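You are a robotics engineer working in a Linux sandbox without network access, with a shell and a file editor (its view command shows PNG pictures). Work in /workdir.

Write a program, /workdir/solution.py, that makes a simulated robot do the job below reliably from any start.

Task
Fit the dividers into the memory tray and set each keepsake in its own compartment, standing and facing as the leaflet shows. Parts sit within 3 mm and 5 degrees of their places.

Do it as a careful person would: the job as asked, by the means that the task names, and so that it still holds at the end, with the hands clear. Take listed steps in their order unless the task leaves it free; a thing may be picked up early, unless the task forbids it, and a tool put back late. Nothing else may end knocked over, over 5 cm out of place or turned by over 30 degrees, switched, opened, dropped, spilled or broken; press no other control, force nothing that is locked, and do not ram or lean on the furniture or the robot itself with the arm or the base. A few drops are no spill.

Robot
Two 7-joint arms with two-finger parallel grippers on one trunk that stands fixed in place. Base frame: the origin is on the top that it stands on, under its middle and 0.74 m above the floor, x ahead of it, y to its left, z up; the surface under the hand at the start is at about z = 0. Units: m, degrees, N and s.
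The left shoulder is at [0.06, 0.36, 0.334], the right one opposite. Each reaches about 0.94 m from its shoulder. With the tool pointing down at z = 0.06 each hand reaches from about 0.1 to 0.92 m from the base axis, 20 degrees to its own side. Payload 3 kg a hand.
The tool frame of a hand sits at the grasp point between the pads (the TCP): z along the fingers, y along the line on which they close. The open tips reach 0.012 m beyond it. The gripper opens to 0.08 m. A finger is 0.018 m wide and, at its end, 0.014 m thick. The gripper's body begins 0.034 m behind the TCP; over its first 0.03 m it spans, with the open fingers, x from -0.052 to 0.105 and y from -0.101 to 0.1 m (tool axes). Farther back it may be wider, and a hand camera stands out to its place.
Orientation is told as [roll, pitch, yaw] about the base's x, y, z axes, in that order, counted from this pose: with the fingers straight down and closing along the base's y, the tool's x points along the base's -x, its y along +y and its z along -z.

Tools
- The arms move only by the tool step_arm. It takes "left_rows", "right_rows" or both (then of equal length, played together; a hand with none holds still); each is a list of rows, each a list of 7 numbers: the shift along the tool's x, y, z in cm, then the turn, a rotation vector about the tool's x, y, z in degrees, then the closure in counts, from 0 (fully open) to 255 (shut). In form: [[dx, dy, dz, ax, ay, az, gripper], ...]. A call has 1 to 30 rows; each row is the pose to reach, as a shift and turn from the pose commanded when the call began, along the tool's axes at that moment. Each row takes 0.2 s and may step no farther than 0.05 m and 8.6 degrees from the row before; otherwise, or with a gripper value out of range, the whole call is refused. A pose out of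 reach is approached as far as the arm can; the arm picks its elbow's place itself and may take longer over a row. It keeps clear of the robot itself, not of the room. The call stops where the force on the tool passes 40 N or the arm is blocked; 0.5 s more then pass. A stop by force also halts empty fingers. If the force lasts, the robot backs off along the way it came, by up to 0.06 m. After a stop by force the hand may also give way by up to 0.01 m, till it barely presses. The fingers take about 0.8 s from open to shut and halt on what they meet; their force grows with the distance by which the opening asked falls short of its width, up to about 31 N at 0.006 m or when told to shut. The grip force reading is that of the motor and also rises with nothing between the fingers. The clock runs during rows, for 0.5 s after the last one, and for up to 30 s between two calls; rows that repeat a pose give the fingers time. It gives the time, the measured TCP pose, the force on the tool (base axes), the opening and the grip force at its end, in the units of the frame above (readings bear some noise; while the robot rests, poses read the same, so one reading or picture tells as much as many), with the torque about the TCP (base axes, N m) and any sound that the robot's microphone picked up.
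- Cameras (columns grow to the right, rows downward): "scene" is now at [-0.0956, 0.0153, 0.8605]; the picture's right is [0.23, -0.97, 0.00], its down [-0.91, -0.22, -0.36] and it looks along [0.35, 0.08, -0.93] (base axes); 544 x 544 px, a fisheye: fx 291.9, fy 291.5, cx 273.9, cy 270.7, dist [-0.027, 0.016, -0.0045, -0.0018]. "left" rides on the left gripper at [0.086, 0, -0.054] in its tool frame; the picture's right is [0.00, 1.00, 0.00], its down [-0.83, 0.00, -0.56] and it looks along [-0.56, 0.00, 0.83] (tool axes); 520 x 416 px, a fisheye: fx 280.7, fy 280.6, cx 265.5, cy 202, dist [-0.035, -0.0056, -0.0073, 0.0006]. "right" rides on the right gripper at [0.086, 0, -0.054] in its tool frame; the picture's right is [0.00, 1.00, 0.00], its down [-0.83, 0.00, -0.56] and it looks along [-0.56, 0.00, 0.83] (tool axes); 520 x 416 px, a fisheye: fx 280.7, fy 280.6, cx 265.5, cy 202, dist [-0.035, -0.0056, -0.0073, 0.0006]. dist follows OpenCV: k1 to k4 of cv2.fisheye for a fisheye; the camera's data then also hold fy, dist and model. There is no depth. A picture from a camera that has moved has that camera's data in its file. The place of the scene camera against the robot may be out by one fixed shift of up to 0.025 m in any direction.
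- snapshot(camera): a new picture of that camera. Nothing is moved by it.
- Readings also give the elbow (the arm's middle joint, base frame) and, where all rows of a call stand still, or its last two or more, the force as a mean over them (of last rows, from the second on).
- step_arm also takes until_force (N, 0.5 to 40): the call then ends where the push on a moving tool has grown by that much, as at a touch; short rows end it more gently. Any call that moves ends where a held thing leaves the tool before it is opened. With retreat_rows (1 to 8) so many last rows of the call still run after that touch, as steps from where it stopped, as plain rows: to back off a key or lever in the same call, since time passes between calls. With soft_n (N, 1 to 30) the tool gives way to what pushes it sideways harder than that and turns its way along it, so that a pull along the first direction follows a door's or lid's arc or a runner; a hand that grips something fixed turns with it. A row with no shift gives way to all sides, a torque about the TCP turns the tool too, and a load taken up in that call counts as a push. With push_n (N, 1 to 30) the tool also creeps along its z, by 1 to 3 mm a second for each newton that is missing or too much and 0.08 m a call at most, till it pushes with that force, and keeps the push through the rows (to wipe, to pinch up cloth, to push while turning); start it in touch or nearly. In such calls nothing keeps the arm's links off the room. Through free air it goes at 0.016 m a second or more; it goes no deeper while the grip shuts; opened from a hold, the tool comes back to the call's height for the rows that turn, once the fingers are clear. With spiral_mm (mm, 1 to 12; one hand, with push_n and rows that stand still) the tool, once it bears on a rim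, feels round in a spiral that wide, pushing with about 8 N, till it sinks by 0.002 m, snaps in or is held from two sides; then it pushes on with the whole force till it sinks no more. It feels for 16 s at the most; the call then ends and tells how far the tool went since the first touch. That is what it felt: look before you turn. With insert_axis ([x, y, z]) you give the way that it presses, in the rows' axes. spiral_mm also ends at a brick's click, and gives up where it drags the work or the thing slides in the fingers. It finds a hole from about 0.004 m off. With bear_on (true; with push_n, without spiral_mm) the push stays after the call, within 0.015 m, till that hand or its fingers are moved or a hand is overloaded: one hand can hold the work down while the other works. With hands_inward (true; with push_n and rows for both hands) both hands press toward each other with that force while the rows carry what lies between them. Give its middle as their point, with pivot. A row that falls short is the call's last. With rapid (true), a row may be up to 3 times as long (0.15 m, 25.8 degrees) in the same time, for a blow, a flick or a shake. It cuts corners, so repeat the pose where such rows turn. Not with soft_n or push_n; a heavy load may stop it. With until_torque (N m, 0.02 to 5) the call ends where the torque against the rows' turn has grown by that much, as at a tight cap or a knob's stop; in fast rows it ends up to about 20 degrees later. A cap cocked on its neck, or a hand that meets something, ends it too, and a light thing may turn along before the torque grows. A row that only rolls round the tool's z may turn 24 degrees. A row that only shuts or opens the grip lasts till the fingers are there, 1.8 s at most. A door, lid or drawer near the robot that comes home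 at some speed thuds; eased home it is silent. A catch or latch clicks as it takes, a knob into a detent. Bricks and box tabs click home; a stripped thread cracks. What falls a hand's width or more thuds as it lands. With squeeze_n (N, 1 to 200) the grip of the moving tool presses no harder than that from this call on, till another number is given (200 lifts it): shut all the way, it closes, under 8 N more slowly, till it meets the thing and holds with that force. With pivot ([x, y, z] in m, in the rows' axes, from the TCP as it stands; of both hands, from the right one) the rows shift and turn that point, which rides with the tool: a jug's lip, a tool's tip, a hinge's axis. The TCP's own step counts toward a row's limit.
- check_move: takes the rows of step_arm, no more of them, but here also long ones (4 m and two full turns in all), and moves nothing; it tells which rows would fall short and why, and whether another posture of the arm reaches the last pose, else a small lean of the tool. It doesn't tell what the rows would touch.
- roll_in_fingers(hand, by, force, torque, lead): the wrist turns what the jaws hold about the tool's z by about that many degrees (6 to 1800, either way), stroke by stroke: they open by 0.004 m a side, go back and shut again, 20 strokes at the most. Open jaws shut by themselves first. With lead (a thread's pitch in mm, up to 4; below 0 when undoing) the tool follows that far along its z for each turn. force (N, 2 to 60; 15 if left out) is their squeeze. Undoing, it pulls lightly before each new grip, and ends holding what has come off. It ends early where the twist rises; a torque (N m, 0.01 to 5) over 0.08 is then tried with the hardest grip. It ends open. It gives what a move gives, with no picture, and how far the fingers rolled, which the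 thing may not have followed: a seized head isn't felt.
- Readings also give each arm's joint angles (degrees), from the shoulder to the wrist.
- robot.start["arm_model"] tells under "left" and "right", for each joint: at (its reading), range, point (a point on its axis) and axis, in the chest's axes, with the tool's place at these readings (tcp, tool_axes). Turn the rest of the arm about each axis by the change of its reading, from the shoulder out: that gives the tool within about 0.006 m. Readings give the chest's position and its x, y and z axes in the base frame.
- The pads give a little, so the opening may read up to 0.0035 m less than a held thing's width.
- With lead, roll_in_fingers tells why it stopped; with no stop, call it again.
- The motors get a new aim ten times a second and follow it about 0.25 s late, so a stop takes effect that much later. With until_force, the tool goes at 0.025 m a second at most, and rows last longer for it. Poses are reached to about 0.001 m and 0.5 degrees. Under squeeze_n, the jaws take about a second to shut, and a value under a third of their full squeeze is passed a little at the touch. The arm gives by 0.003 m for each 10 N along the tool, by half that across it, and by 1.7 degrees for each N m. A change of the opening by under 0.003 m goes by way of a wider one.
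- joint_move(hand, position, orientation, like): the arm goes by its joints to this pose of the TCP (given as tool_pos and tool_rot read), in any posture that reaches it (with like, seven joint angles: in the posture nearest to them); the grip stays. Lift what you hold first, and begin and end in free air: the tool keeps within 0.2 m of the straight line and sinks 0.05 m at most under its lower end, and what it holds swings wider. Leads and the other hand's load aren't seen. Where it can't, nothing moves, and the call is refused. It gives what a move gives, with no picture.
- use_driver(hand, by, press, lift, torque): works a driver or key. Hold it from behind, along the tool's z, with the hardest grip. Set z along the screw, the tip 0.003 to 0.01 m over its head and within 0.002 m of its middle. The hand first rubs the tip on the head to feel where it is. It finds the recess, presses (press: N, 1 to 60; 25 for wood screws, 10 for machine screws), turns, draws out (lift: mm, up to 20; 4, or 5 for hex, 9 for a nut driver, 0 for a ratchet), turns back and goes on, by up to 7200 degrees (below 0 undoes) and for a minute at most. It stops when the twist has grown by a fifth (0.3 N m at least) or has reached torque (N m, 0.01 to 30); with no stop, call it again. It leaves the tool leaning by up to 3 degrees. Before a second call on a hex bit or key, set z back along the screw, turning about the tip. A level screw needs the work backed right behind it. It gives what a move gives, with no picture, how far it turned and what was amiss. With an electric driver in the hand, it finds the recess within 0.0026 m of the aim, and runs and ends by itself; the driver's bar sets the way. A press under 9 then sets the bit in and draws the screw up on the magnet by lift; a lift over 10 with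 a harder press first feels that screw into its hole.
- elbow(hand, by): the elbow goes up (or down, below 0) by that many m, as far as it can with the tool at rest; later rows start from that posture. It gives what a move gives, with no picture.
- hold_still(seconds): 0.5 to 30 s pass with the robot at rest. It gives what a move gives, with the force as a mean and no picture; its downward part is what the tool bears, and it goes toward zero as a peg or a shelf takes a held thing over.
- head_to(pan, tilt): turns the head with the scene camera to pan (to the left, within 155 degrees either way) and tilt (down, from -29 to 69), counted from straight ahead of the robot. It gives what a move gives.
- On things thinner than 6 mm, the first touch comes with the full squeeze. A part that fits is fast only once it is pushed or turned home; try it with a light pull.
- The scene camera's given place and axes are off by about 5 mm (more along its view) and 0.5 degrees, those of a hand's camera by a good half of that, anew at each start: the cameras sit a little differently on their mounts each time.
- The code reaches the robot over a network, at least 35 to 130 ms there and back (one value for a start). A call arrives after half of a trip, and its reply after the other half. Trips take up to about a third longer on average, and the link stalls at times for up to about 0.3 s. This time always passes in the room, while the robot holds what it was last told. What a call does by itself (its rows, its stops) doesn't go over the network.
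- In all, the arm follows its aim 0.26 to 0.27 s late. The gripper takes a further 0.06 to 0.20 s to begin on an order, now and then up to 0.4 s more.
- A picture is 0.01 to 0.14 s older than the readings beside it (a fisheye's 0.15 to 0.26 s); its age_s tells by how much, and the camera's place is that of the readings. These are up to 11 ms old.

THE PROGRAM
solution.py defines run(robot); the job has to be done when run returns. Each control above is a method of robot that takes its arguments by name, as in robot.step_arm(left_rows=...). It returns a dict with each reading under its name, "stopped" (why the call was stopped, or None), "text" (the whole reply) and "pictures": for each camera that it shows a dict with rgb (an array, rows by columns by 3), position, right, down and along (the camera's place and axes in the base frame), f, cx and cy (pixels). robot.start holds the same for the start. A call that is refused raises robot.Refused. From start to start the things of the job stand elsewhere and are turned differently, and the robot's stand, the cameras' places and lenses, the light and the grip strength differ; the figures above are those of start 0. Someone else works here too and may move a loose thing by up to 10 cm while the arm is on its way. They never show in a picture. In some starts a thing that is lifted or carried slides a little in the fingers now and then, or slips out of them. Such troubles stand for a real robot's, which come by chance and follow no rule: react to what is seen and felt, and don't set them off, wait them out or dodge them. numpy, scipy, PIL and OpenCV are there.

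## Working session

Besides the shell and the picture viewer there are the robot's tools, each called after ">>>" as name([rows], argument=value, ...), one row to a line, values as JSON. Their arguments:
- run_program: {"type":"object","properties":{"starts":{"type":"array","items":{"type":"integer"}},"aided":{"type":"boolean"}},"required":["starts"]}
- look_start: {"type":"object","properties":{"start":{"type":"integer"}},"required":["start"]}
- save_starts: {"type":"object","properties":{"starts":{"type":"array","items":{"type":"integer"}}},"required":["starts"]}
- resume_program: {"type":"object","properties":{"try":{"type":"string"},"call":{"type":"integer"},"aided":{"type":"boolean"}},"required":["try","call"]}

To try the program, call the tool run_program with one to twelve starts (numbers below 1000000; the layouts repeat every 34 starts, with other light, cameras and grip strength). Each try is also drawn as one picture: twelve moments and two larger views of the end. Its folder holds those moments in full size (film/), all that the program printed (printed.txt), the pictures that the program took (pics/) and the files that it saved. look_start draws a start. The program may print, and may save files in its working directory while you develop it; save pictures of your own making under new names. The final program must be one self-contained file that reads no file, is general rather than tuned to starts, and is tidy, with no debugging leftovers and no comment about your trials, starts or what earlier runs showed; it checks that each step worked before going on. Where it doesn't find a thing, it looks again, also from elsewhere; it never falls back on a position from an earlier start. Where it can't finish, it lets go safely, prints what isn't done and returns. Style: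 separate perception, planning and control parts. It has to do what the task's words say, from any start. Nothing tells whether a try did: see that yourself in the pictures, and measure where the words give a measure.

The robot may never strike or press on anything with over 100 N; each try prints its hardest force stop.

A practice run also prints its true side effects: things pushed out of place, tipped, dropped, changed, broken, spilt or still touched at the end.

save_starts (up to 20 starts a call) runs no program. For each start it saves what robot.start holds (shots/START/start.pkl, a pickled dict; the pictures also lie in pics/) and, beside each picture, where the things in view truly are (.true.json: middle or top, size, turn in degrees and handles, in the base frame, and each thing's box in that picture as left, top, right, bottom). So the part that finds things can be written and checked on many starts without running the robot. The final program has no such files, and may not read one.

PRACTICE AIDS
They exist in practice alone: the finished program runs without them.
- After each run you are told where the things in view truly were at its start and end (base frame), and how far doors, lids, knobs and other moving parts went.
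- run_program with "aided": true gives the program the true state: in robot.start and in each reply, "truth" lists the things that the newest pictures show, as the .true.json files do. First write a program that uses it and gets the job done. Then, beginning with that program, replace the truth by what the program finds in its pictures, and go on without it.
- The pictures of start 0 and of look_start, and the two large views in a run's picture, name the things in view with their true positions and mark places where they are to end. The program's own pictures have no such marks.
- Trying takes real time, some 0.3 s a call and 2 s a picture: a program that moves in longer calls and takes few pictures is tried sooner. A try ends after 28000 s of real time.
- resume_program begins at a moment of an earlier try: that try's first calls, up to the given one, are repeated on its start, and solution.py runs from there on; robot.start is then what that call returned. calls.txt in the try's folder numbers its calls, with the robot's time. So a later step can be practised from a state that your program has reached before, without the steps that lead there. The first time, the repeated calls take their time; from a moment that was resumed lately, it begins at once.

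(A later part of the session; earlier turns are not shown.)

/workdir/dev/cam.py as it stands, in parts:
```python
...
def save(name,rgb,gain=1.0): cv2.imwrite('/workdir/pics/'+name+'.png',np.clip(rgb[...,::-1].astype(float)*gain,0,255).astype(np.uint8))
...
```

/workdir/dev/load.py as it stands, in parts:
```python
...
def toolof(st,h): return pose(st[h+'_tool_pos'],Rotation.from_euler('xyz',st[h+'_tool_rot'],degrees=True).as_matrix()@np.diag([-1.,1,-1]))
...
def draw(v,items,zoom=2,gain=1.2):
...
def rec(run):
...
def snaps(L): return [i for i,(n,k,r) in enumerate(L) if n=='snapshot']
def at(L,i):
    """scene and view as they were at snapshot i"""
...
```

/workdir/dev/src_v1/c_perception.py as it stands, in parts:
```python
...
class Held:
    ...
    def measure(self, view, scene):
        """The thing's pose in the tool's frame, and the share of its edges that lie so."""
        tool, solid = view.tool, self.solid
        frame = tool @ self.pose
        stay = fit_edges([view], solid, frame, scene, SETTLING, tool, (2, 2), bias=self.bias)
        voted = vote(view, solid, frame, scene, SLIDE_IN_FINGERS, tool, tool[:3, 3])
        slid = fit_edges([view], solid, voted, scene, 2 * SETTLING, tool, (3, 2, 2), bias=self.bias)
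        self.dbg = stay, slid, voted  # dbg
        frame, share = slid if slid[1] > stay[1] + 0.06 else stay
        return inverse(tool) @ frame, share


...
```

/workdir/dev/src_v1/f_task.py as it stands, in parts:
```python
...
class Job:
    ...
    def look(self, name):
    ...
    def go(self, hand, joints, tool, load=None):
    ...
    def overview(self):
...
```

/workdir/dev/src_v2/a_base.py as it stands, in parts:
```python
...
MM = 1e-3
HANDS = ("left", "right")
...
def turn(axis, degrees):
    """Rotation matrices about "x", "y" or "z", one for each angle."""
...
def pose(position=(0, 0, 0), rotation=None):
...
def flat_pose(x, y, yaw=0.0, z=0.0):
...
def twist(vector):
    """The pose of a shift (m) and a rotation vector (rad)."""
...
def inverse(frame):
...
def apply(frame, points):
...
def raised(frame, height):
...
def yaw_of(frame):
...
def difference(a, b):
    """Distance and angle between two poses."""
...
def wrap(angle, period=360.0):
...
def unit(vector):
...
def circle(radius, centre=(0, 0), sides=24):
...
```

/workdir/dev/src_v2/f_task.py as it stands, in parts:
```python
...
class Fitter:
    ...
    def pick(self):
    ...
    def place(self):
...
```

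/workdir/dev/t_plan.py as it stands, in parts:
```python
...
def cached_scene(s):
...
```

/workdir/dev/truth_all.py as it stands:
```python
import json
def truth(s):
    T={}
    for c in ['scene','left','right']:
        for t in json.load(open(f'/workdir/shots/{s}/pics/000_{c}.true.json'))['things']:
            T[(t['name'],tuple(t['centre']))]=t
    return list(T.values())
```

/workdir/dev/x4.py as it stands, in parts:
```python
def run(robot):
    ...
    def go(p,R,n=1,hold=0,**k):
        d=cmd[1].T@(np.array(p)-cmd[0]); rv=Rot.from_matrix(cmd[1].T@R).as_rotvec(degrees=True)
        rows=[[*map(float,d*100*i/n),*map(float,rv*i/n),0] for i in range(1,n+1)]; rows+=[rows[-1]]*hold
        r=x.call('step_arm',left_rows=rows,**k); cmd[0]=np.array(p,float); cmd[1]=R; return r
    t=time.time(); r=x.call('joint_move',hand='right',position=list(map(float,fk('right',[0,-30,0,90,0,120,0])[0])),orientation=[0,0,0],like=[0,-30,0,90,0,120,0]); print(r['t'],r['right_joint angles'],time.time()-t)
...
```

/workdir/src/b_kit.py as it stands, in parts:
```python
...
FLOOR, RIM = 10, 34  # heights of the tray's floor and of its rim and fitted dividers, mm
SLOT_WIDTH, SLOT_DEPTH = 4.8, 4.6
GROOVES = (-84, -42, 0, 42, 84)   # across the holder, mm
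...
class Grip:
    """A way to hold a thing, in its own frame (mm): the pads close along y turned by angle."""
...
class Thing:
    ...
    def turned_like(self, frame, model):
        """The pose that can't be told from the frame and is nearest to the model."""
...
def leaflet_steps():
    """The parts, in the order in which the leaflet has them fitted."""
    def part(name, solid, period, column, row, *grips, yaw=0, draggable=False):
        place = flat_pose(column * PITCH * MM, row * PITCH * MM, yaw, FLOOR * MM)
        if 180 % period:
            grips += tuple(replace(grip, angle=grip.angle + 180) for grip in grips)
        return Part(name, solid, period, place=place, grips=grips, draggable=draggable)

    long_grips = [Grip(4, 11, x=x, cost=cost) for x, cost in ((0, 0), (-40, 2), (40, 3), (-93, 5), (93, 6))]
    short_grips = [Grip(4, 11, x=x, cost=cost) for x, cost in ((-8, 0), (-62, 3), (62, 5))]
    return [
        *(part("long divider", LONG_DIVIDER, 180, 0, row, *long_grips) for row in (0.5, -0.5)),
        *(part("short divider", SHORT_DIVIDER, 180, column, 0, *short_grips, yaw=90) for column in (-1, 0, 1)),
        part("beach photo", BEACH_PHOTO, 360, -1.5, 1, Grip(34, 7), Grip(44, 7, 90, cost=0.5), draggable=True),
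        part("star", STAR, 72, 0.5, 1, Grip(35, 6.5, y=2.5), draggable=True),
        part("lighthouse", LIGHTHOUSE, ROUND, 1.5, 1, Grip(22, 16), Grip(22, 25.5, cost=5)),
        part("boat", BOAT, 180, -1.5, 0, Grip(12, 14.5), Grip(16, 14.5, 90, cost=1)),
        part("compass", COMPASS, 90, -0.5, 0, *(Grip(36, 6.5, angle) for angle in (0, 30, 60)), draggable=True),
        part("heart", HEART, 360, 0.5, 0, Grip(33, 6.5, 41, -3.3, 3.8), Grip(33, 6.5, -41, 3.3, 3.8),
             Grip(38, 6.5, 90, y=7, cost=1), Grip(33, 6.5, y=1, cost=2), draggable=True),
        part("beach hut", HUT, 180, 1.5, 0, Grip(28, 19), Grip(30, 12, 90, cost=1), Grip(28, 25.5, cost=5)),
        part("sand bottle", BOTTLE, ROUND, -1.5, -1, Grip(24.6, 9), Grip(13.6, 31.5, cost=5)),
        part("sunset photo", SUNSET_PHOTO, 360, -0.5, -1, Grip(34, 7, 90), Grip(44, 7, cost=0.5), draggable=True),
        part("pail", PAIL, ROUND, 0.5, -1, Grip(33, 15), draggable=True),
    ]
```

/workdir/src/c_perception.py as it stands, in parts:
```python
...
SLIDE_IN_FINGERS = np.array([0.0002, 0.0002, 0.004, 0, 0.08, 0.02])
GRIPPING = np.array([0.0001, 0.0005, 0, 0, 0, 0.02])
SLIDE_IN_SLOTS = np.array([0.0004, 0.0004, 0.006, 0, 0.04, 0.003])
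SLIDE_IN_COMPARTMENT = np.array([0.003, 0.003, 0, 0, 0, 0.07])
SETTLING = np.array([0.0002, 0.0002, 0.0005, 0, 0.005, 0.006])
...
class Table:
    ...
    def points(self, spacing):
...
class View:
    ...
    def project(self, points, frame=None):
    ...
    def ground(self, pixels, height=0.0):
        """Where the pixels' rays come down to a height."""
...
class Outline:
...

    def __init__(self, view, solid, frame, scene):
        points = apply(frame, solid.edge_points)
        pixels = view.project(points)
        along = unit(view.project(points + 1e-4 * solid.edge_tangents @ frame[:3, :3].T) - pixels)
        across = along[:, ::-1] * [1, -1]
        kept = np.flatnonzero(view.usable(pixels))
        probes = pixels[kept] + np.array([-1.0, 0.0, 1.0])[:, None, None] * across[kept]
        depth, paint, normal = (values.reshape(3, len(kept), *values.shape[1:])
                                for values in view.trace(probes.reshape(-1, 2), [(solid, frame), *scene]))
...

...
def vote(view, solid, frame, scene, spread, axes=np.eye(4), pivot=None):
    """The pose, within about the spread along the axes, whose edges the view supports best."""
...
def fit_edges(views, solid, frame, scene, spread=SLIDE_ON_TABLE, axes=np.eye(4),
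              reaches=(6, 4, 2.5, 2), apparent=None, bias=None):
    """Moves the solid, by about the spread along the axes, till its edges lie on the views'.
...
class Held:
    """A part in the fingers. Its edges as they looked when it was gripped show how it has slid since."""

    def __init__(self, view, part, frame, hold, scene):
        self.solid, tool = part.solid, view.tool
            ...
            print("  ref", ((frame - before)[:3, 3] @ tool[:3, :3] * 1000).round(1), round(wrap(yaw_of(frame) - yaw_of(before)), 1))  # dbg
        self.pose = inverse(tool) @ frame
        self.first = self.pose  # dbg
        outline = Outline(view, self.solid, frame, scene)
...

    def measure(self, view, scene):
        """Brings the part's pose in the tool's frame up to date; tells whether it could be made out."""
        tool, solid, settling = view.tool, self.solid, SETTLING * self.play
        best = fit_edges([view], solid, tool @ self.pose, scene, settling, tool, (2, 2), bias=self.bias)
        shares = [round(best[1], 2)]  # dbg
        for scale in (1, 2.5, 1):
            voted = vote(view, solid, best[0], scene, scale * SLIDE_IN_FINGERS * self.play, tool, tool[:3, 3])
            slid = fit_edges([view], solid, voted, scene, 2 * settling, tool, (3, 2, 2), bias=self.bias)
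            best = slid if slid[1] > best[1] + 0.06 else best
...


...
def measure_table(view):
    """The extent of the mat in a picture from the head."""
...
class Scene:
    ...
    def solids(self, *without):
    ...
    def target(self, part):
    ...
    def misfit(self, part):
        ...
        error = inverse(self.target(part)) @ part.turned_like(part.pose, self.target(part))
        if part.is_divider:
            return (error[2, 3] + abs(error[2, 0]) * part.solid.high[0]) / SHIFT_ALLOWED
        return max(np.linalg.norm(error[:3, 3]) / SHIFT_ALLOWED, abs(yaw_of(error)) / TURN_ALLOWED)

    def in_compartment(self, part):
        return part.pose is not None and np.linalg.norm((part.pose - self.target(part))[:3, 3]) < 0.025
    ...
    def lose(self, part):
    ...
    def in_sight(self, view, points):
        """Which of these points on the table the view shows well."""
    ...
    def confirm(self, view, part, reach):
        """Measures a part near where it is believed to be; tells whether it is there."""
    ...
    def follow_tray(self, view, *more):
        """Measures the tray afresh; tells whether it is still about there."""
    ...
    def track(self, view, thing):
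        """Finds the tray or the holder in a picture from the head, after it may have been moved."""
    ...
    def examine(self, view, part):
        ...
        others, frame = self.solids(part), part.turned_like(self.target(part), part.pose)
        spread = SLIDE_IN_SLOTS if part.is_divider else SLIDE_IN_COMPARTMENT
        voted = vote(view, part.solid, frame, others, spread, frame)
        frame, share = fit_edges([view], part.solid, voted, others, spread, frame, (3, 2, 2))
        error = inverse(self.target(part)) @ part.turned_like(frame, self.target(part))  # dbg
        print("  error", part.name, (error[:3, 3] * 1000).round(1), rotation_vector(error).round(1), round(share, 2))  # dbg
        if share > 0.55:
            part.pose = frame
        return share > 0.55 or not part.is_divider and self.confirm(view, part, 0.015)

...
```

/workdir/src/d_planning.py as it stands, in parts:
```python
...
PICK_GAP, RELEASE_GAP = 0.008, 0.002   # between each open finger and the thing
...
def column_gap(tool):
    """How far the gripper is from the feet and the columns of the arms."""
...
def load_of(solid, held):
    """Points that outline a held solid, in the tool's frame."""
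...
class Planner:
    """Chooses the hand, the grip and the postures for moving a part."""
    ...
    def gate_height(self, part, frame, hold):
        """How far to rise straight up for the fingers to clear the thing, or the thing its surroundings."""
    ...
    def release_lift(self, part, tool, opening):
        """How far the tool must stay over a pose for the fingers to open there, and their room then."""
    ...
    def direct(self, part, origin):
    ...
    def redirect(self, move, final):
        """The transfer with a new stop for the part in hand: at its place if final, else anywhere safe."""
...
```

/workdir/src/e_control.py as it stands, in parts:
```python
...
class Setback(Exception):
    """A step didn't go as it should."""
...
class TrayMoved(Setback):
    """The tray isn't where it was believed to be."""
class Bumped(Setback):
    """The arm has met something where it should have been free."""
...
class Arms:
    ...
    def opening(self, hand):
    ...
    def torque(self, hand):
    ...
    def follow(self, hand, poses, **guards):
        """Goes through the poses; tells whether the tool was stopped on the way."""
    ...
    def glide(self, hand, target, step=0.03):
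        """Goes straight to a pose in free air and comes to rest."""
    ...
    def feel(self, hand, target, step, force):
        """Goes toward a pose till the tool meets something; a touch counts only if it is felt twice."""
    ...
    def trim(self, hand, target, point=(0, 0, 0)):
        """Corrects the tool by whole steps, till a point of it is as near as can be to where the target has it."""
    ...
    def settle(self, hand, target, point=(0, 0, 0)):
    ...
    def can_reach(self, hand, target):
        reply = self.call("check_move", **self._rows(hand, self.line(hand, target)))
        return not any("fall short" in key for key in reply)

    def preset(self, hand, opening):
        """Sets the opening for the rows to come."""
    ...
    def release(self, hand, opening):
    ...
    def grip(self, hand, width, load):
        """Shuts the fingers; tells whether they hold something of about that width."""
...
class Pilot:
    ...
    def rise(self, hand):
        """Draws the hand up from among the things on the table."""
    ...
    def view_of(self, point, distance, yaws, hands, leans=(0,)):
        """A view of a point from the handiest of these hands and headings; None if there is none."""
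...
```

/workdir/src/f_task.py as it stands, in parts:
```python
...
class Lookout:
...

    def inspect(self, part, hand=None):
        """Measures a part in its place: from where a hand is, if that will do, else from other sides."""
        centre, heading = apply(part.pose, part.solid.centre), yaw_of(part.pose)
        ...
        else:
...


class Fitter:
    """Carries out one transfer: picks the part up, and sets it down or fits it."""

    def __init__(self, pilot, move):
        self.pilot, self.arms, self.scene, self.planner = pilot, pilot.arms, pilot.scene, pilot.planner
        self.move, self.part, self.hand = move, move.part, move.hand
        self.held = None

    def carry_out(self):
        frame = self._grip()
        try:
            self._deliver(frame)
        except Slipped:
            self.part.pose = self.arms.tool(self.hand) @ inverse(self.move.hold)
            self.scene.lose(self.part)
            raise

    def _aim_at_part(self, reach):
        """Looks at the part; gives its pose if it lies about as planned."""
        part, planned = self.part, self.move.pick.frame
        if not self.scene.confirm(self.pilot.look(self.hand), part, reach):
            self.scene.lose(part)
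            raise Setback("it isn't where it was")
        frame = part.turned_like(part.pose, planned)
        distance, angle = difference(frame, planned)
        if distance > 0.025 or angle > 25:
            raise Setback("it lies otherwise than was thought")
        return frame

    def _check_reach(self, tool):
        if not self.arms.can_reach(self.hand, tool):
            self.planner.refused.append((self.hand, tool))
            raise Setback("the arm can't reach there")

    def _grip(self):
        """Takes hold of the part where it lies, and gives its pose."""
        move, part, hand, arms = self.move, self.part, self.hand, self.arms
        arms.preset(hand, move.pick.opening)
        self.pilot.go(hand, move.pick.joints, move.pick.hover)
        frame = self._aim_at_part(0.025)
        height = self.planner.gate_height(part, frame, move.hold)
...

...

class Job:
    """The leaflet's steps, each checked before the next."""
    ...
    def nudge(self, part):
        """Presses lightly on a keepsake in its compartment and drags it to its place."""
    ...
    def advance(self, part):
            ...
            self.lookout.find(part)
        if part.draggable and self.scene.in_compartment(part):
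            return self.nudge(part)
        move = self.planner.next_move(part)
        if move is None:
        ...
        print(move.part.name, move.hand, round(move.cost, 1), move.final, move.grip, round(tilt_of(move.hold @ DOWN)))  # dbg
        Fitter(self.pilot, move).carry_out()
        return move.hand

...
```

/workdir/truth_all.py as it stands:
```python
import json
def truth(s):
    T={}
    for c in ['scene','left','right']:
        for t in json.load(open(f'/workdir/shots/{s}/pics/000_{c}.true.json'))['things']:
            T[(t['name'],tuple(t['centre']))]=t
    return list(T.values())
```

```bash
cd /workdir; export OMP_NUM_THREADS=1 OPENBLAS_NUM_THREADS=1; python - <<'E'
p='src/f_task.py'; s=open(p).read()
a=s.index('class Fitter:'); b=s.index('class Job:')
new='''class Fitter:
    """Carries out one transfer: picks the part up, and sets it down or fits it."""

    def __init__(self, pilot, move):
        self.pilot, self.arms, self.scene, self.planner = pilot, pilot.arms, pilot.scene, pilot.planner
        self.move, self.part, self.hand = move, move.part, move.hand

    def carry_out(self):
        frame = self._grip()
        try:
            self._deliver(frame)
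        except Slipped:
            self.part.pose = self.arms.tool(self.hand) @ inverse(self.move.hold)
            self.scene.lose(self.part)
            raise

    def _note_hold(self, frame):
        """Notes how the part, just gripped at this pose, sits in the fingers."""
        raise NotImplementedError

    def _seat(self):
        """Brings the part from the hover to its place in the tray, and gives that place."""
        raise NotImplementedError

    def _aim_at_part(self, reach):
        """Looks at the part; gives its pose if it lies about as planned."""
        part, planned = self.part, self.move.pick.frame
        if not self.scene.confirm(self.pilot.look(self.hand), part, reach):
            self.scene.lose(part)
            raise Setback("it isn't where it was")
        frame = part.turned_like(part.pose, planned)
        distance, angle = difference(frame, planned)
        if distance > 0.025 or angle > 25:
            raise Setback("it lies otherwise than was thought")
        return frame

    def _check_reach(self, tool):
        if not self.arms.can_reach(self.hand, tool):
            self.planner.refused.append((self.hand, tool))
            raise Setback("the arm can't reach there")

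    def _look_at_tray(self, held):
        """Measures the tray, past the part that is held at this pose in the tool's frame; gives the view."""
        view = self.pilot.look(self.hand)
        if not self.scene.follow_tray(view, (self.part.solid, view.tool @ held)):
            raise TrayMoved("the tray isn't where it was")
        return view

    def _grip(self):
        """Takes hold of the part where it lies, and gives its pose."""
        move, part, hand, arms = self.move, self.part, self.hand, self.arms
        arms.preset(hand, move.pick.opening)
        self.pilot.go(hand, move.pick.joints, move.pick.hover)
        frame = self._aim_at_part(0.025)
        height = self.planner.gate_height(part, frame, move.hold)
        self._check_reach(frame @ move.hold)
        arms.glide(hand, raised(frame @ move.hold, height))
        frame = self._aim_at_part(0.004)
        tool = frame @ move.hold
        arms.settle(hand, raised(tool, height))
        if arms.feel(hand, tool, 0.005, 5):
            self.planner.refused.append((hand, tool))
            raise Setback("the fingers met something on the way down")
        if not arms.grip(hand, move.grip.width * MM, load_of(part.solid, inverse(move.hold))):
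            print("  width", arms.opening(hand), move.grip.width)  # dbg
            arms.release(hand, move.pick.opening)
            raise Setback("the fingers didn't close on it")
        print("  gripped", arms.opening(hand), round(move.grip.width, 1), ((inverse(tool) @ arms.tool(hand))[:3, 3] * 1000).round(1))  # dbg
        if move.final:
            self._note_hold(frame)
        part.pose = None
        return frame

    def _gripped_pose(self, frame):
        """The part's pose now that the pads have drawn it to their middle."""
        centred = self.arms.tool(self.hand) @ inverse(self.move.hold)
        pads = turn("z", self.move.grip.angle)[:, 0]
        centred = centred @ pose((inverse(centred) @ frame)[:3, 3] @ pads * pads)
        return raised(centred, frame[2, 3] - centred[2, 3])

    def _deliver(self, frame):
        """Takes the part to its stop; failing that to another, and in the end down to what is under it."""
        hand, arms = self.hand, self.arms
        for attempt in range(5):
            try:
                if attempt == 0:
                    self._leave(frame, self.move.pick)
                self.pilot.go(hand, self.move.place.joints, self.move.place.hover)
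                seat = self._seat() if self.move.final else self._set_down(self.move.place.frame)
                break
            except Slipped:
                raise
            except Setback as setback:
                print(f"{self.part.name}: {setback}")
                self.pilot.rise(hand)
                if isinstance(setback, TrayMoved):
                    self.scene.track(self.pilot.overview(), self.scene.tray)
                self.move = self.planner.redirect(self.move, self.move.final and attempt < 2)
        else:
            below = arms.tool(hand) @ inverse(self.move.hold)
            self.part.pose = self._set_down(raised(below, -below[2, 3]))
            arms.release(hand, self.move.pick.opening)
            raise Setback("there is no way to take it anywhere")
        arms.release(hand, max(self.move.place.opening, arms.opening(hand) + 2 * RELEASE_GAP))
        self.part.pose = seat
        self._leave(seat, self.move.place)

    def _leave(self, frame, stop):
        """Goes straight up from the part's pose, and on to the hover."""
        height = self.planner.gate_height(self.part, frame, self.move.hold)
        if self.arms.move(self.hand, raised(self.arms.aim[self.hand], height), 0.005):
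            raise Bumped("the hand was stopped on its way up")
        self.arms.glide(self.hand, stop.hover)

    def _set_down(self, frame):
        """Lowers the part toward a pose till it stands."""
        tool = frame @ self.move.hold
        self.arms.glide(self.hand, raised(tool, self.arms.aim[self.hand][2, 3] - tool[2, 3]))
        if not self.arms.feel(self.hand, raised(tool, 0.012), 0.004, 4):
            self.arms.feel(self.hand, raised(tool, -0.002), 0.0015, 3)
        return frame


class KeepsakeFitter(Fitter):
    """Sets a keepsake in its compartment, by sight."""

    def _note_hold(self, frame):
        self.held = Held(self.pilot.look(self.hand), self.part.solid, self._gripped_pose(frame),
                         self.scene.solids(self.part))

    def _sight(self):
        """Measures the keepsake in the fingers and the tray under it; gives the pose that it is to take."""
        view = self._look_at_tray(self.held.pose)
        if not self.held.measure(view, self.scene.solids()):
            raise Setback("it can't be made out in the fingers")
        return self.part.turned_like(self.scene.target(self.part), view.tool @ self.held.pose)

    def _seat(self):
        hand, arms = self.hand, self.arms
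        tool = self._sight() @ inverse(self.held.pose)
        self._check_reach(raised(tool, self.move.place.lift))
        arms.glide(hand, raised(tool, (DEPTH + 8) * MM))
        for _ in range(2):
            seat = self._sight()
            tool = seat @ inverse(self.held.pose)
            lift, _ = self.planner.release_lift(self.part, tool, self.move.place.opening)
            if lift is None:
                raise Setback("there is no room to let go")
            over = raised(tool, max(lift, 0.004))
            if arms.feel(hand, over, 0.004, 5):
                raise Setback("it met something on the way down")
            arms.trim(hand, over, self.held.pose[:3, 3])
        if lift < 0.004:
            arms.move(hand, raised(tool, lift or -0.002), 0.001, until_force=4)
        print("  down", round(lift, 4), ((inverse(seat) @ arms.tool(hand) @ self.held.pose)[:3, 3] * 1000).round(1))  # dbg
        return seat


class DividerFitter(Fitter):
    """Fits a divider into its slots, by touch: their play is less than the hand's precision.

    Heights are those of the divider's lower edge over the tray's floor, in mm.
    """

    LEAD = 12      # so much lower is the end that goes in first
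    BEARING = 0.13   # N m; with more torque on the tool, an end of the divider rests on something

    def _aim_at_part(self, reach):
        """From above its ends don't show, so its place along its length stays as it was seen from the side."""
        planned = self.move.pick.frame
        error = inverse(planned) @ super()._aim_at_part(0.004)
        if abs(error[1, 3]) > 0.003 or abs(yaw_of(error)) > 2:
            raise Setback("it lies otherwise than was thought")
        self.part.pose = planned @ flat_pose(0, error[1, 3], yaw_of(error))
        return self.part.pose

    def _note_hold(self, frame):
        self.held = inverse(self.arms.tool(self.hand)) @ self._gripped_pose(frame)

    def _tool(self, heights, along=0.0, asides=(0.0, 0.0)):
        """The pose of the tool that has the two ends at these heights, and so far along and aside."""
        half = self.part.solid.high[0] / MM
        ends = np.column_stack([(along - half, along + half), asides, heights]) * MM
        _, aside, up = np.degrees(unit(ends[1] - ends[0]))
        tilted = pose(ends.mean(axis=0), turn("z", aside) @ turn("y", -up))
        return self.scene.target(self.part) @ tilted @ inverse(self.held)

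    def _height(self):
        """The height of the divider where it is held."""
        under_pads = inverse(self.held)[0, 3], 0, 0
        return apply(self.arms.tool(self.hand) @ self.held, under_pads)[2] / MM - FLOOR

    def _report(self, tag):  # dbg
        seat, half, arms, hand = self.scene.target(self.part), self.part.solid.high[0], self.arms, self.hand  # dbg
        ends = apply(inverse(seat) @ arms.tool(hand) @ self.held, [(-half, 0, 0), (half, 0, 0)]) - [(-half, 0, 0), (half, 0, 0)]  # dbg
        print("  ", tag, (ends * 1000).round(1).ravel(), (np.array(arms.readings[hand + "_force"]) @ seat[:3, :3]).round(1), (arms.torque(hand) @ seat[:3, :3]).round(2))  # dbg

    def _level(self):
        """Rests the divider on the rim beside its slots, which levels it in the fingers and tells its height."""
        arms, hand, beside = self.arms, self.hand, (7, 7)
        arms.glide(hand, self._tool([DEPTH + 40] * 2, 0, beside))
        if not arms.move(hand, self._tool([DEPTH - 8] * 2, 0, beside), 0.002, until_force=10):
            raise Setback("it doesn't come to rest on the rim")
        self._report("level")  # dbg
        tool = arms.tool(hand)
        level = flat_pose(*tool[:2, 3], yaw_of(tool @ self.held), RIM * MM) @ pose((-inverse(self.held)[0, 3], 0, 0))
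        self.held = inverse(tool) @ level

    def _enter(self, end, heights, along):
        """Lowers one end into its slot, wagging it if it rests on the rim; gives the heights reached, or None."""
        arms, hand, moving = self.arms, self.hand, np.array([1 - end, 1.0])
        for wag, descent in ((0, 6.5), (2, 1.5), (3.5, 1.5)):
            shares = np.arange(1, 17 if wag else 7) / (16 if wag else 6)
            asides = wag * np.sin(4 * np.pi * shares) * (1.15 - 0.5 * shares)
            poses = [self._tool(heights - share * descent * moving, along, aside * moving)
                     for share, aside in zip(shares, asides)]
            stopped = arms.follow(hand, [*poses, poses[-1]], until_force=15)
            self._report(f"end{end} {wag}")  # dbg
            heights = heights - descent * moving
            if not stopped and abs(arms.torque(hand) @ arms.tool(hand)[:3, 1]) < self.BEARING:
                return heights
        return None

    def _press_home(self):
        """Slides the divider down, shaking it where it catches on another; tells whether it got home."""
        arms, hand = self.arms, self.hand
        for shake in (1.5, 2, 2.5, 0):
            arms.move(hand, self._tool((-3, -3)), 0.001, until_force=5)
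            self._report("home")  # dbg
            height = self._height()
            if height < 2.5 or not shake:
                return height < 2.5
            angles = np.linspace(0, 2 * np.pi, 25)[1:]
            offsets = shake * np.sin([2 * angles, 3 * angles]) * np.linspace(1, 0.6, len(angles))
            arms.follow(hand, [self._tool([height - 2] * 2, along, (aside, aside)) for along, aside in offsets.T],
                        until_force=15)

    def _insert(self, overlap):
        """One end goes in short of its slot's back and is pushed against it, which brings the other over its slot."""
        arms, hand = self.arms, self.hand
        heights = np.array([DEPTH + 3.0, DEPTH + 3 + self.LEAD])
        arms.glide(hand, raised(arms.aim[hand], 0.004))
        arms.settle(hand, self._tool(heights, overlap + 0.5), apply(self.held, (-self.part.solid.high[0], 0, 0)))
        self._report("over")  # dbg
        heights = self._enter(0, heights, overlap + 0.5)
        if heights is None:
            return False
        heights = np.array([heights[0] - 1.5, DEPTH + 3])
        arms.glide(hand, self._tool(heights, -overlap))
        self._report("over")  # dbg
        return self._enter(1, heights, -overlap) is not None and self._press_home()

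    def _seat(self):
        arms, hand = self.arms, self.hand
        for overlap in (1.5, 2.5, 4):
            tool = self._look_at_tray(self.held).tool
            seat = self.scene.target(self.part)
            self.held = inverse(tool) @ self.part.turned_like(tool @ self.held, seat)
            self._check_reach(self._tool((0, 0)))
            self._level()
            if self._insert(overlap):
                return self.part.turned_like(seat, arms.tool(hand) @ inverse(self.move.hold))
            self._leave(seat, self.move.place)
        raise Setback("it doesn't find its slots")


'''
s=s[:a]+new+s[b:]
s=s.replace('''        Fitter(self.pilot, move).carry_out()
''','''        (DividerFitter if move.part.is_divider else KeepsakeFitter)(self.pilot, move).carry_out()
''')
s=s.replace('''        if part.draggable and self.scene.in_compartment(part):
            return self.nudge(part)
''','''        if part.is_divider:
            self.lookout.sight_ends(part)
        if part.draggable and self.scene.in_compartment(part):
            return self.nudge(part)
''')
s=s.replace('''    def inspect(self, part, hand=None):
''','''    def sight_ends(self, divider):
        """Measures a divider from the side, where both of its ends show."""
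        centre, heading = apply(divider.pose, divider.solid.centre), yaw_of(divider.pose)
        for askew in ((-20, 0, 20), (-40, 40)):
            view = self.pilot.view_of(centre, 0.22, [heading + side + more for side in (-90, 90) for more in askew],
                                      HANDS, (0, 25))
            if view and self.scene.confirm(view, divider, 0.015):
                return
        self.scene.lose(divider)
        raise Setback("it isn't where it was")

    def inspect(self, part, hand=None):
''')
open(p,'w').write(s)

p='src/b_kit.py'; s=open(p).read()
s=s.replace('''SLOT_WIDTH, SLOT_DEPTH''','''DEPTH = RIM - FLOOR
SLOT_WIDTH, SLOT_DEPTH''',1)
s=s.replace("Grip(28, 19), Grip(30, 12, 90, cost=1), Grip(28, 25.5, cost=5)","Grip(28, 26), Grip(30, 12, 90, cost=6)")
s=s.replace("Grip(22, 25.5, cost=5)","Grip(22, 26, cost=5)")
open(p,'w').write(s)

p='src/c_perception.py'; s=open(p).read()
a=s.index('    def __init__(self, view, part, frame, hold, scene):'); b=s.index('        self.pose = inverse(tool) @ frame\n        self.first')
s=s[:a]+'''    def __init__(self, view, solid, frame, scene):
        self.solid, tool = solid, view.tool
        before = frame  # dbg
        frame, _ = fit_edges([view], solid, frame, scene, GRIPPING, flat_pose(0, 0, yaw_of(tool)), (4, 2.5, 2))
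        print("  ref", ((frame - before)[:3, 3] @ tool[:3, :3] * 1000).round(1), round(wrap(yaw_of(frame) - yaw_of(before)), 1))  # dbg
'''+s[b:]
s=s.replace('''        tool, solid, settling = view.tool, self.solid, SETTLING * self.play
        best = fit_edges([view], solid, tool @ self.pose, scene, settling, tool''','''        tool, solid = view.tool, self.solid
        best = fit_edges([view], solid, tool @ self.pose, scene, SETTLING, tool''')
s=s.replace("scale * SLIDE_IN_FINGERS * self.play","scale * SLIDE_IN_FINGERS").replace("2 * settling","2 * SETTLING")
s=s.replace('''        spread = SLIDE_IN_SLOTS if part.is_divider else SLIDE_IN_COMPARTMENT
        voted = vote(view, part.solid, frame, others, spread, frame)
        frame, share = fit_edges([view], part.solid, voted, others, spread, frame, (3, 2, 2))
''','''        spread = SLIDE_IN_SLOTS if part.is_divider else SLIDE_IN_COMPARTMENT
        home, home_share = fit_edges([view], part.solid, frame, others, PLAY_IN_SLOTS, frame, (2, 2))
        voted = vote(view, part.solid, frame, others, spread, frame)
        frame, share = fit_edges([view], part.solid, voted, others, spread, frame, (3, 2, 2))
        print("  shares", round(home_share, 2), round(share, 2))  # dbg
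        if part.is_divider and home_share > share - 0.12:
            frame, share = home, home_share
''')
s=s.replace('''SLIDE_IN_SLOTS = np.array([0.0004, 0.0004, 0.006, 0, 0.04, 0.003])''','''PLAY_IN_SLOTS = np.array([0.0004, 0.0004, 0, 0, 0, 0.003])
SLIDE_IN_SLOTS = np.array([0.002, 0.001, 0.006, 0, 0.04, 0.006])''')
open(p,'w').write(s)
E
sed -n '/^def hold_of/,/^def rough/p' src/d_planning.py; cat dev/x13.py; python dev/names.py
```

```text
def hold_of(grip, lean=0):
    """The tool's pose in the frame of the thing that it holds."""
    centred = pose((-0.75 * TIP * np.sin(np.radians(lean)), 0, 0), turn("y", lean))
    return flat_pose(grip.x * MM, grip.y * MM, grip.angle, grip.tips * MM + TIP) @ DOWN @ centred


def rough_grips(part):


def _run(robot):
    job = Job(robot); arms, pilot, scene, planner = job.arms, job.pilot, job.scene, job.planner
    job.lookout.take_stock()
    rng = np.random.default_rng(1)
    for name in NAMES_TO_TRY[int(abs(robot.start["left_tool_pos"][0]) * 1e4) % 1]:
        part = [p for p in scene.parts if p.name == name][0]
        for _ in range(3):
            if not part.fitted: job.advance(part)
        part.fitted = False
        hand, hold, stop = planner.nudging(part, {h: arms.joints(h) for h in HANDS})
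        arms.preset(hand, NUDGE_OPENING); pilot.go(hand, stop.joints, stop.hover)
        view = pilot.look(hand); scene.follow_tray(view); scene.examine(view, part)
        for mode, press in (("push", 3), ("pos", 1), ("push", 6), ("pos", 2), ("push", 3), ("pos", 1)):
            tgt = scene.target(part); before = part.pose
            err = inverse(tgt) @ part.turned_like(before, tgt)
            goal = tgt if np.linalg.norm(err[:2, 3]) > 0.002 else tgt @ flat_pose(*unit(rng.normal(size=2)) * 0.0035, rng.choice([-5, 5]))
            shift = goal @ inverse(part.turned_like(before, goal))
            tool = part.turned_like(before, stop.frame) @ hold
            arms.settle(hand, raised(tool, 0.004))
            st = arms.move(hand, raised(tool, -0.004), 0.0008, until_force=2)
            z = (arms.tool(hand)[2, 3] - tool[2, 3]) * 1000; f0 = arms.readings[hand + "_force"]
            here = arms.aim[hand]
            if mode == "push":
                arms.follow(hand, [here, here, *arms.line(hand, shift @ here, 0.001), shift @ here], push_n=press)
            else:
                here = raised(here, -press * MM); arms.follow(hand, [here, here])
                arms.follow(hand, [*arms.line(hand, shift @ here, 0.001), shift @ here])
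            f1 = arms.readings[hand + "_force"]; moved = (arms.tool(hand) - here)[:3, 3] * 1000
            arms.move(hand, raised(arms.aim[hand], 0.01), 0.003); arms.glide(hand, stop.hover)
            t0 = scene.tray.pose
            view = pilot.look(hand); scene.follow_tray(view); sh = scene.examine(view, part)
            after = part.turned_like(part.pose, before)
            print("NUDGE", name, mode, press, st, round(z, 1), f0, f1, "asked", ((shift @ before - before)[:2, 3] * 1000).round(1), round(yaw_of(shift), 1), "tool", moved.round(1), "got", ((after - before)[:2, 3] * 1000).round(1), round(wrap(yaw_of(after) - yaw_of(before)), 1), "tray", ((scene.tray.pose - t0)[:2, 3] * 1000).round(1), round(sh, 2))
        part.fitted = True
NAMES_TO_TRY = [["beach photo", "star", "compass", "pail"]]
undefined []
unused ['__getattr__', '__init__', 'nearest']
long [284, 285, 378, 759, 1410, 2080]
```

```bash
cd /workdir; export OMP_NUM_THREADS=1 OPENBLAS_NUM_THREADS=1; ls /tmp/scene*.pkl | wc -l; cat > dev/t_regrip.py <<'E'
src=open('/workdir/dev/t_plan.py').read().split("if __name__")[0]; exec(src)
rng=np.random.default_rng(0)
for s in map(int,sys.argv[1:]):
    sc=cached_scene(s); out=[]
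    for p in sc.parts: p.pose=sc.target(p)
    for p in sc.parts:
        if p.is_divider or p.draggable: continue
        for off in (3,9):
            a=rng.uniform(0,6.28); p.pose=sc.target(p)@flat_pose(off*MM*np.cos(a),off*MM*np.sin(a),rng.normal(0,5))
            t=time.time(); m=Planner(sc).direct(p,p.pose); t=time.time()-t
            out.append(f"{p.name[:5]}{off}:"+(f"{m.cost:.0f}/t{m.grip.tips}^{m.place.lift*1000:.0f}" if m else 'NONE')+(f' T{t:.0f}' if t>3 else ''))
        p.pose=sc.target(p)
    print(s,*out,flush=True)
E
timeout 500 python dev/t_regrip.py 0 2 3 5 10 16 28
```

```text
34
0 light3:7/t26^0 light9:7/t26^0 boat3:2/t14.5^0 boat9:NONE beach3:3/t26^0 beach9:3/t26^0 sand 3:6/t31.5^0 sand 9:6/t31.5^0
2 light3:7/t26^0 light9:7/t26^0 boat3:2/t14.5^0 boat9:NONE beach3:2/t26^0 beach9:3/t26^0 sand 3:7/t31.5^0 sand 9:7/t31.5^0
3 light3:7/t26^0 light9:7/t26^0 boat3:2/t14.5^0 boat9:2/t14.5^0 beach3:3/t26^0 beach9:3/t26^0 sand 3:6/t31.5^0 sand 9:6/t31.5^0
5 light3:7/t26^0 light9:7/t26^0 boat3:2/t14.5^0 boat9:NONE beach3:2/t26^0 beach9:2/t26^0 sand 3:7/t31.5^0 sand 9:6/t31.5^0
10 light3:7/t26^0 light9:7/t26^0 boat3:3/t14.5^0 boat9:NONE beach3:2/t26^0 beach9:2/t26^0 sand 3:7/t31.5^0 sand 9:7/t31.5^0
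16 light3:7/t26^0 light9:7/t26^0 boat3:2/t14.5^0 boat9:4/t14.5^0 beach3:4/t26^0 beach9:4/t26^0 sand 3:6/t31.5^0 sand 9:6/t31.5^0
28 light3:7/t26^0 light9:8/t26^0 boat3:2/t14.5^0 boat9:NONE beach3:3/t26^0 beach9:3/t26^0 sand 3:6/t31.5^0 sand 9:6/t31.5^0
```

```bash
cd /workdir; export OMP_NUM_THREADS=1 OPENBLAS_NUM_THREADS=1; cat > /tmp/a.py <<'E'
exec(open('/workdir/dev/load.py').read())
L=pickle.load(open('runs/020_start50/rec.pkl','rb'))
S=[i for i in snaps(L) if L[i][1]['camera']=='scene'][:3]
sc,v=at(L,S[2]); print(S,sc.table.low,sc.table.high, measure_table(v))
im=draw(v,[],zoom=2)
lo,hi=sc.table.low,sc.table.high
for a,b in (((lo[0],lo[1]),(lo[0],hi[1])),((lo[0],hi[1]),(hi[0],hi[1])),((hi[0],hi[1]),(hi[0],lo[1])),((hi[0],lo[1]),(lo[0],lo[1]))):
    for p in v.project(np.linspace((*a,0),(*b,0),80)): cv2.circle(im,tuple((p*2).astype(int)),1,(255,255,0),-1)
for t in L[S[2]][2]['truth']:
    p=v.project(np.array(t['centre'])); cv2.circle(im,tuple((p*2).astype(int)),14,(255,0,255),1)
print([(t['name'],t['centre'][:2]) for t in L[0][2]['truth'] if t['centre'][1]<-.3])
save('m',im)
E
python /tmp/a.py; sed -n 3,12p runs/020_start50/notes.txt | cut -c1-120
```

```text
[6, 36, 37] [-0.0976 -0.8596] [0.7308 0.3838] Table(low=array([-0.0969, -0.8567]), high=array([0.7269, 0.3822]))
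[('beach photo block', [0.324, -0.656]), ('yellow star', [0.183, -0.517]), ('toy boat', [0.032, -0.625]), ('brass compass', [0.14, -0.444]), ('heart keepsake', [0.107, -0.556]), ('sand bottle', [0.226, -0.612]), ('sunset photo block', [0.432, -0.388]), ('toy pail', [0.362, -0.485])]
[33] right 2 calibrated 0.9 [ 0.286  -0.2404] -90.23 [ 2.862  2.624 -2.193] [ 0.1875 -0.0228 -0.1683]
[50]   see lighthouse [359.2 -56.1   0. ] 2.97 c3.5 v1.00 e0.88
[50]   see sunset photo [ 432.8 -387.1   -0. ] -0.26 c3.7 v1.00 e0.86
[59]   see beach hut [ 118.  -183.3    0. ] -67.45 c4.4 v1.00 e1.00
[59]   see lighthouse [360.1 -56.2   0. ] 21.13 c3.9 v1.00 e0.94
[62]   see sunset photo [ 432.6 -387.4    0. ] -0.59 c3.8 v0.97 e0.95
[65]   see sunset photo [ 432.7 -387.8    0. ] -0.44 c3.9 v1.00 e0.93
[68]   see beach hut [ 117.8 -183.9    0. ] -67.92 c4.4 v1.00 e0.88
[68] long divider left 4.4 True Grip(width=4, tips=11, angle=0, x=0, y=0, cost=0) 0
[74]   see long divider [269.8  86.6   6. ] 108.64 c3.0 v0.92 e0.99
```

View /workdir/pics/m.png

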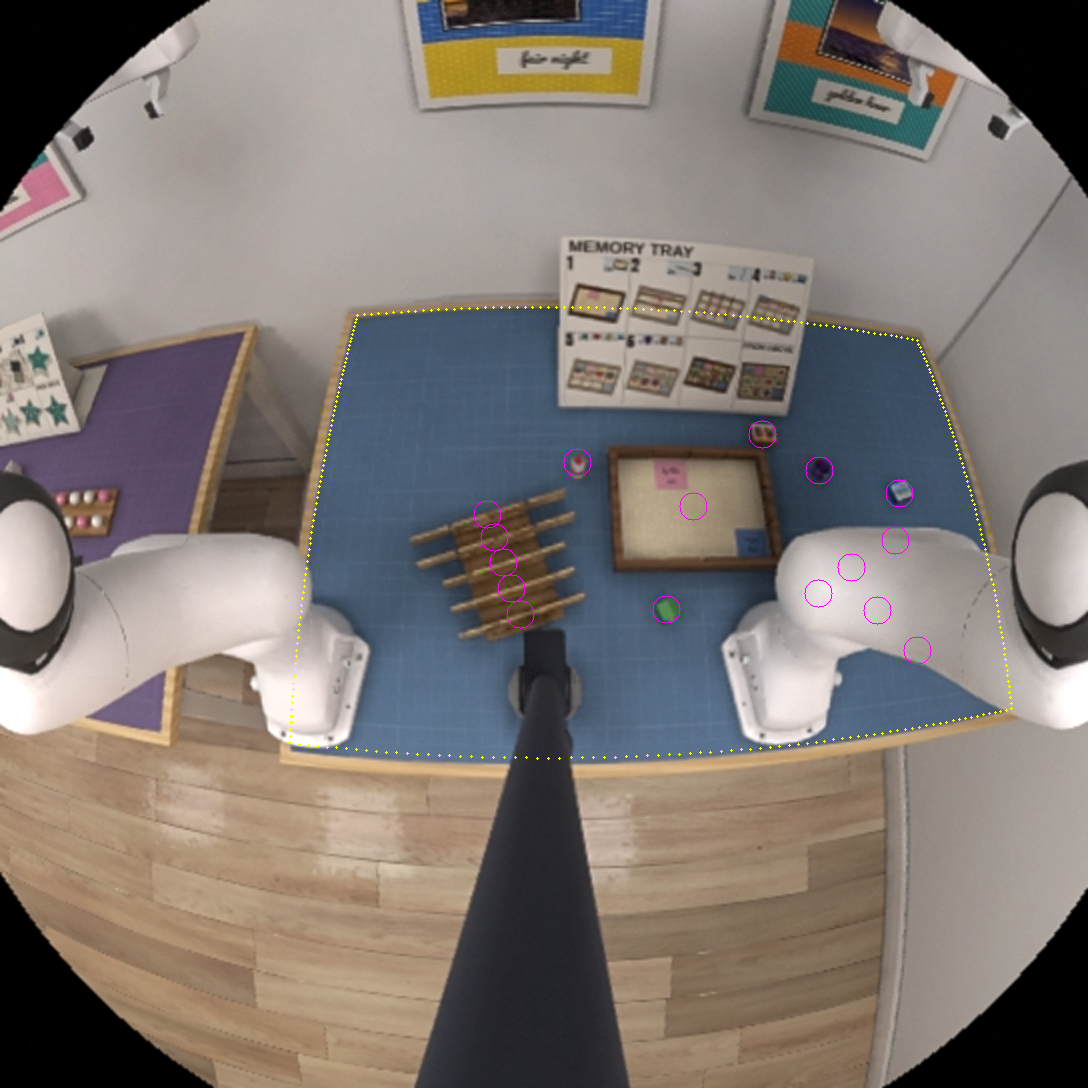

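```bash
cd /workdir; export OMP_NUM_THREADS=1 OPENBLAS_NUM_THREADS=1; cat > /tmp/a.py <<'E'
exec(open('/workdir/dev/load.py').read())
L=pickle.load(open('runs/020_start50/rec.pkl','rb'))
S=[i for i in snaps(L) if 36<i<70]
sc,v=at(L,S[1]); sc0,v0=at(L,37)
un=sc.table.points(0.03); un=un[~sc.in_sight(v0,un)]; print(len(un))
for i in S[1:]:
    _,v=at(L,i); seen=sc.in_sight(v,un); un=un[~seen]
    print(i,L[i][1]['camera'],v.ground(np.array([v.middle]))[0,:2].round(2),seen.sum(),len(un))
g=np.zeros((30,44),'U1'); g[:]='.'
for x,y,_ in un: g[int((0.76-x)/0.03),int((0.4-y)/0.03)]='#'
print('\n'.join(''.join(r) for r in g))
xs=[];
for s in range(34):
    T=[t for t in truth(s) if t['name'] not in('memory tray','tray leaflet','long divider','short divider')]; xs+= [t['centre'][:2] for t in T]
xs=np.array(xs); print(xs.min(0),xs.max(0),len(xs))
E
python /tmp/a.py
```

```text
358
41 left [ 0.53 -0.05] 0 358
44 left [ 0.53 -0.11] 0 358
47 left [ 0.56 -0.08] 0 358
50 left [ 0.53 -0.17] 0 358
53 left [ 0.56 -0.14] 0 358
59 right [0.08 0.01] 2 356
62 right [ 0.57 -0.2 ] 0 356
65 right [ 0.54 -0.23] 1 355
68 right [ 0.05 -0.02] 0 355
............................................
..............#################.............
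..............#################.............
..............################..............
..............################..............
..............###############...............
..............###############...............
..............###############...............
............................................
............................................
............................................
............................................
.........................#..................
............................................
.........................#..................
.........................#..#####..####.....
...........................##############...
..........................###############...
.........................################...
.........................################...
.#......................#################...
.##....................##################...
.##.........##........###################...
.###........##........###################...
.###.......###........###################...
.###.......####.......########...########...
.###.......###........########.....######...
.###.......###........#######.......#####...
............................................
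............................................
[ 0.006 -0.656] [0.611 0.547] 339
```

```bash
cd /workdir; export OMP_NUM_THREADS=1 OPENBLAS_NUM_THREADS=1; grep -n "heart" runs/020_start39/notes.txt | grep -v "see " | head -24 | cut -c1-190; cat > /tmp/a.py <<'E'
exec(open('/workdir/dev/load.py').read())
L=pickle.load(open('runs/020_start39/rec.pkl','rb')); st={}; n=0
for i,(nm,k,r) in enumerate(L):
    if nm=='check_move' and any('fall short' in q for q in r):
        h='left' if 'left_rows' in k else 'right'; rows=np.array(k[h+'_rows']); T=toolof(st,h); G=T@twist(np.r_[rows[-1,:3]/100,np.radians(rows[-1,3:6])])
        n+=1
        if n<12: print(i,h,G[:3,3].round(3),'x',G[:3,0].round(2),'z',G[:3,2].round(2),'colgap',round(column_gap(G)*1000),len(rows),r['text'][:330 if n<3 else 130].replace('\n',' '))
    elif isinstance(r,dict): st.update(r)
E
python /tmp/a.py
```

```text
381:[769] heart right 9.0 True Grip(width=38, tips=6.5, angle=270, x=0, y=7, cost=1) 30
384:[775] heart: it isn't where it was
386:[780] heart right 7.5 False Grip(width=np.float64(36.684874205888676), tips=6.5, angle=255, x=np.float64(1.2878526670896067), y=np.float64(13.113511263214152), cost=np.float64(1.625)) 15
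388:[784] heart: the arm can't reach there
389:[785] heart right 7.8 False Grip(width=np.float64(37.599999999999866), tips=6.5, angle=270, x=np.float64(-8.287706703287469e-14), y=np.float64(13.0), cost=np.float64(1.625)) 15
391:[789] heart: the arm can't reach there
392:[790] heart right 7.8 False Grip(width=np.float64(34.752043405643235), tips=6.5, angle=240, x=np.float64(3.312693304105345), y=np.float64(13.09852262806238), cost=np.float64(2.3864358220
394:[794] heart: the arm can't reach there
395:[795] heart right 7.9 False Grip(width=np.float64(36.684874205888676), tips=6.5, angle=285, x=np.float64(-1.2878526670897652), y=np.float64(13.113511263214109), cost=np.float64(1.625)) 1
397:[800] heart: the arm can't reach there
398:[801] heart right 9.1 False Grip(width=np.float64(36.56103939475187), tips=10.0, angle=285, x=np.float64(2.136602540378332), y=np.float64(0.5725009252406582), cost=np.float64(0.775787476
400:[805] heart: the arm can't reach there
401:[806] heart right 6.8 False Grip(width=np.float64(36.684874205888676), tips=6.5, angle=285, x=np.float64(0.26506160352535657), y=np.float64(7.317956305479698), cost=np.float64(0.875)) 22
403:[810] heart: the arm can't reach there
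404:[811] heart right 10.3 False Grip(width=np.float64(32.248711305964164), tips=10.0, angle=210, x=np.float64(3.9497422611928785), y=np.float64(7.15884572681195), cost=np.float64(2.28217967
406:[816] heart: the arm can't reach there
407:[817] heart left 13.3 False Grip(width=np.float64(36.684874205888676), tips=6.5, angle=285, x=np.float64(-1.2878526670897652), y=np.float64(13.113511263214109), cost=np.float64(1.625)) 1
409:[825] heart: the arm can't reach there
410:[826] heart right 11.1 False Grip(width=np.float64(32.248711305964164), tips=10.0, angle=210, x=np.float64(3.9497422611928785), y=np.float64(7.15884572681195), cost=np.float64(2.28217967
413:[838] heart: the hand didn't get where it was sent
414:[839] heart right 11.0 False Grip(width=np.float64(32.248711305964164), tips=10.0, angle=210, x=np.float64(3.9497422611928785), y=np.float64(7.15884572681195), cost=np.float64(2.28217967
417:[846] heart: the hand didn't get where it was sent
572:[1241] heart left 14.8 False Grip(width=np.float64(36.684874205888676), tips=6.5, angle=255, x=np.float64(1.2878526670896067), y=np.float64(13.113511263214152), cost=np.float64(1.625)) 1
574:[1249] heart: the arm can't reach there
784 right [0.188 0.309 0.019] x [ 0.88 -0.39 -0.26] z [-0.24  0.1  -0.97] colgap 28 3 right hand would fall short: row 3 (row 3: the arm would meet the robot's body; short by 0.018 m and 0.0 degrees; no clear posture reaches the last pose from here; it does with the tool turned by [-5.0, 14.0, 3.0] degrees about the base axes)
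789 right [0.188 0.311 0.018] x [ 0.95 -0.16 -0.26] z [-0.25  0.04 -0.97] colgap 28 3 right hand would fall short: row 3 (row 3: the arm would meet the robot's body; short by 0.028 m and 0.0 degrees; no clear posture reaches the last pose from here; it does with the tool turned by [-8.0, 12.0, 3.0] degrees about the base axes)
794 right [0.188 0.307 0.019] x [ 0.76 -0.6  -0.26] z [-0.2   0.16 -0.97] colgap 29 3 right hand would fall short: row 2, 3 (row 2: the arm would meet the robot's body; short by 0.004 m and 0.0 degrees; no clear post
800 right [0.189 0.313 0.018] x [ 0.96  0.1  -0.26] z [-0.26 -0.02 -0.97] colgap 30 3 right hand would fall short: row 2, 3 (row 2: the arm would meet the robot's body; short by 0.011 m and 0.0 degrees; no clear post
805 right [0.177 0.312 0.022] x [ 0.92  0.08 -0.38] z [-0.37 -0.03 -0.93] colgap 27 3 right hand would fall short: row 2, 3 (row 2: the arm would meet the robot's body; short by 0.013 m and 0.0 degrees; no clear post
810 right [0.184 0.313 0.018] x [ 0.92  0.09 -0.38] z [-0.37 -0.04 -0.93] colgap 33 3 right hand would fall short: row 3 (row 3: the arm would meet the robot's body; short by 0.019 m and 0.0 degrees; no clear posture
816 right [0.182 0.304 0.022] x [ 0.33 -0.81 -0.48] z [-0.18  0.45 -0.87] colgap 28 3 right hand would fall short: row 3 (row 3: the arm would meet the robot's body; short by 0.009 m and 0.0 degrees; no clear posture
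825 left [0.19  0.313 0.018] x [ 0.96  0.09 -0.26] z [-0.26 -0.02 -0.97] colgap 30 3 left hand would fall short: row 2, 3 (row 2: the arm would meet the robot's body; short by 0.01 m and 0.0 degrees; no clear postur
1249 left [0.188 0.309 0.018] x [ 0.89 -0.38 -0.26] z [-0.24  0.1  -0.97] colgap 28 3 left hand would fall short: row 3 (row 3: the arm would meet the robot's body; short by 0.02 m and 0.0 degrees; no clear posture r
1254 left [0.187 0.307 0.018] x [ 0.76 -0.59 -0.26] z [-0.21  0.16 -0.97] colgap 29 3 left hand would fall short: row 2, 3 (row 2: the arm would meet the robot's body; short by 0.003 m and 0.0 degrees; no clear postu
```

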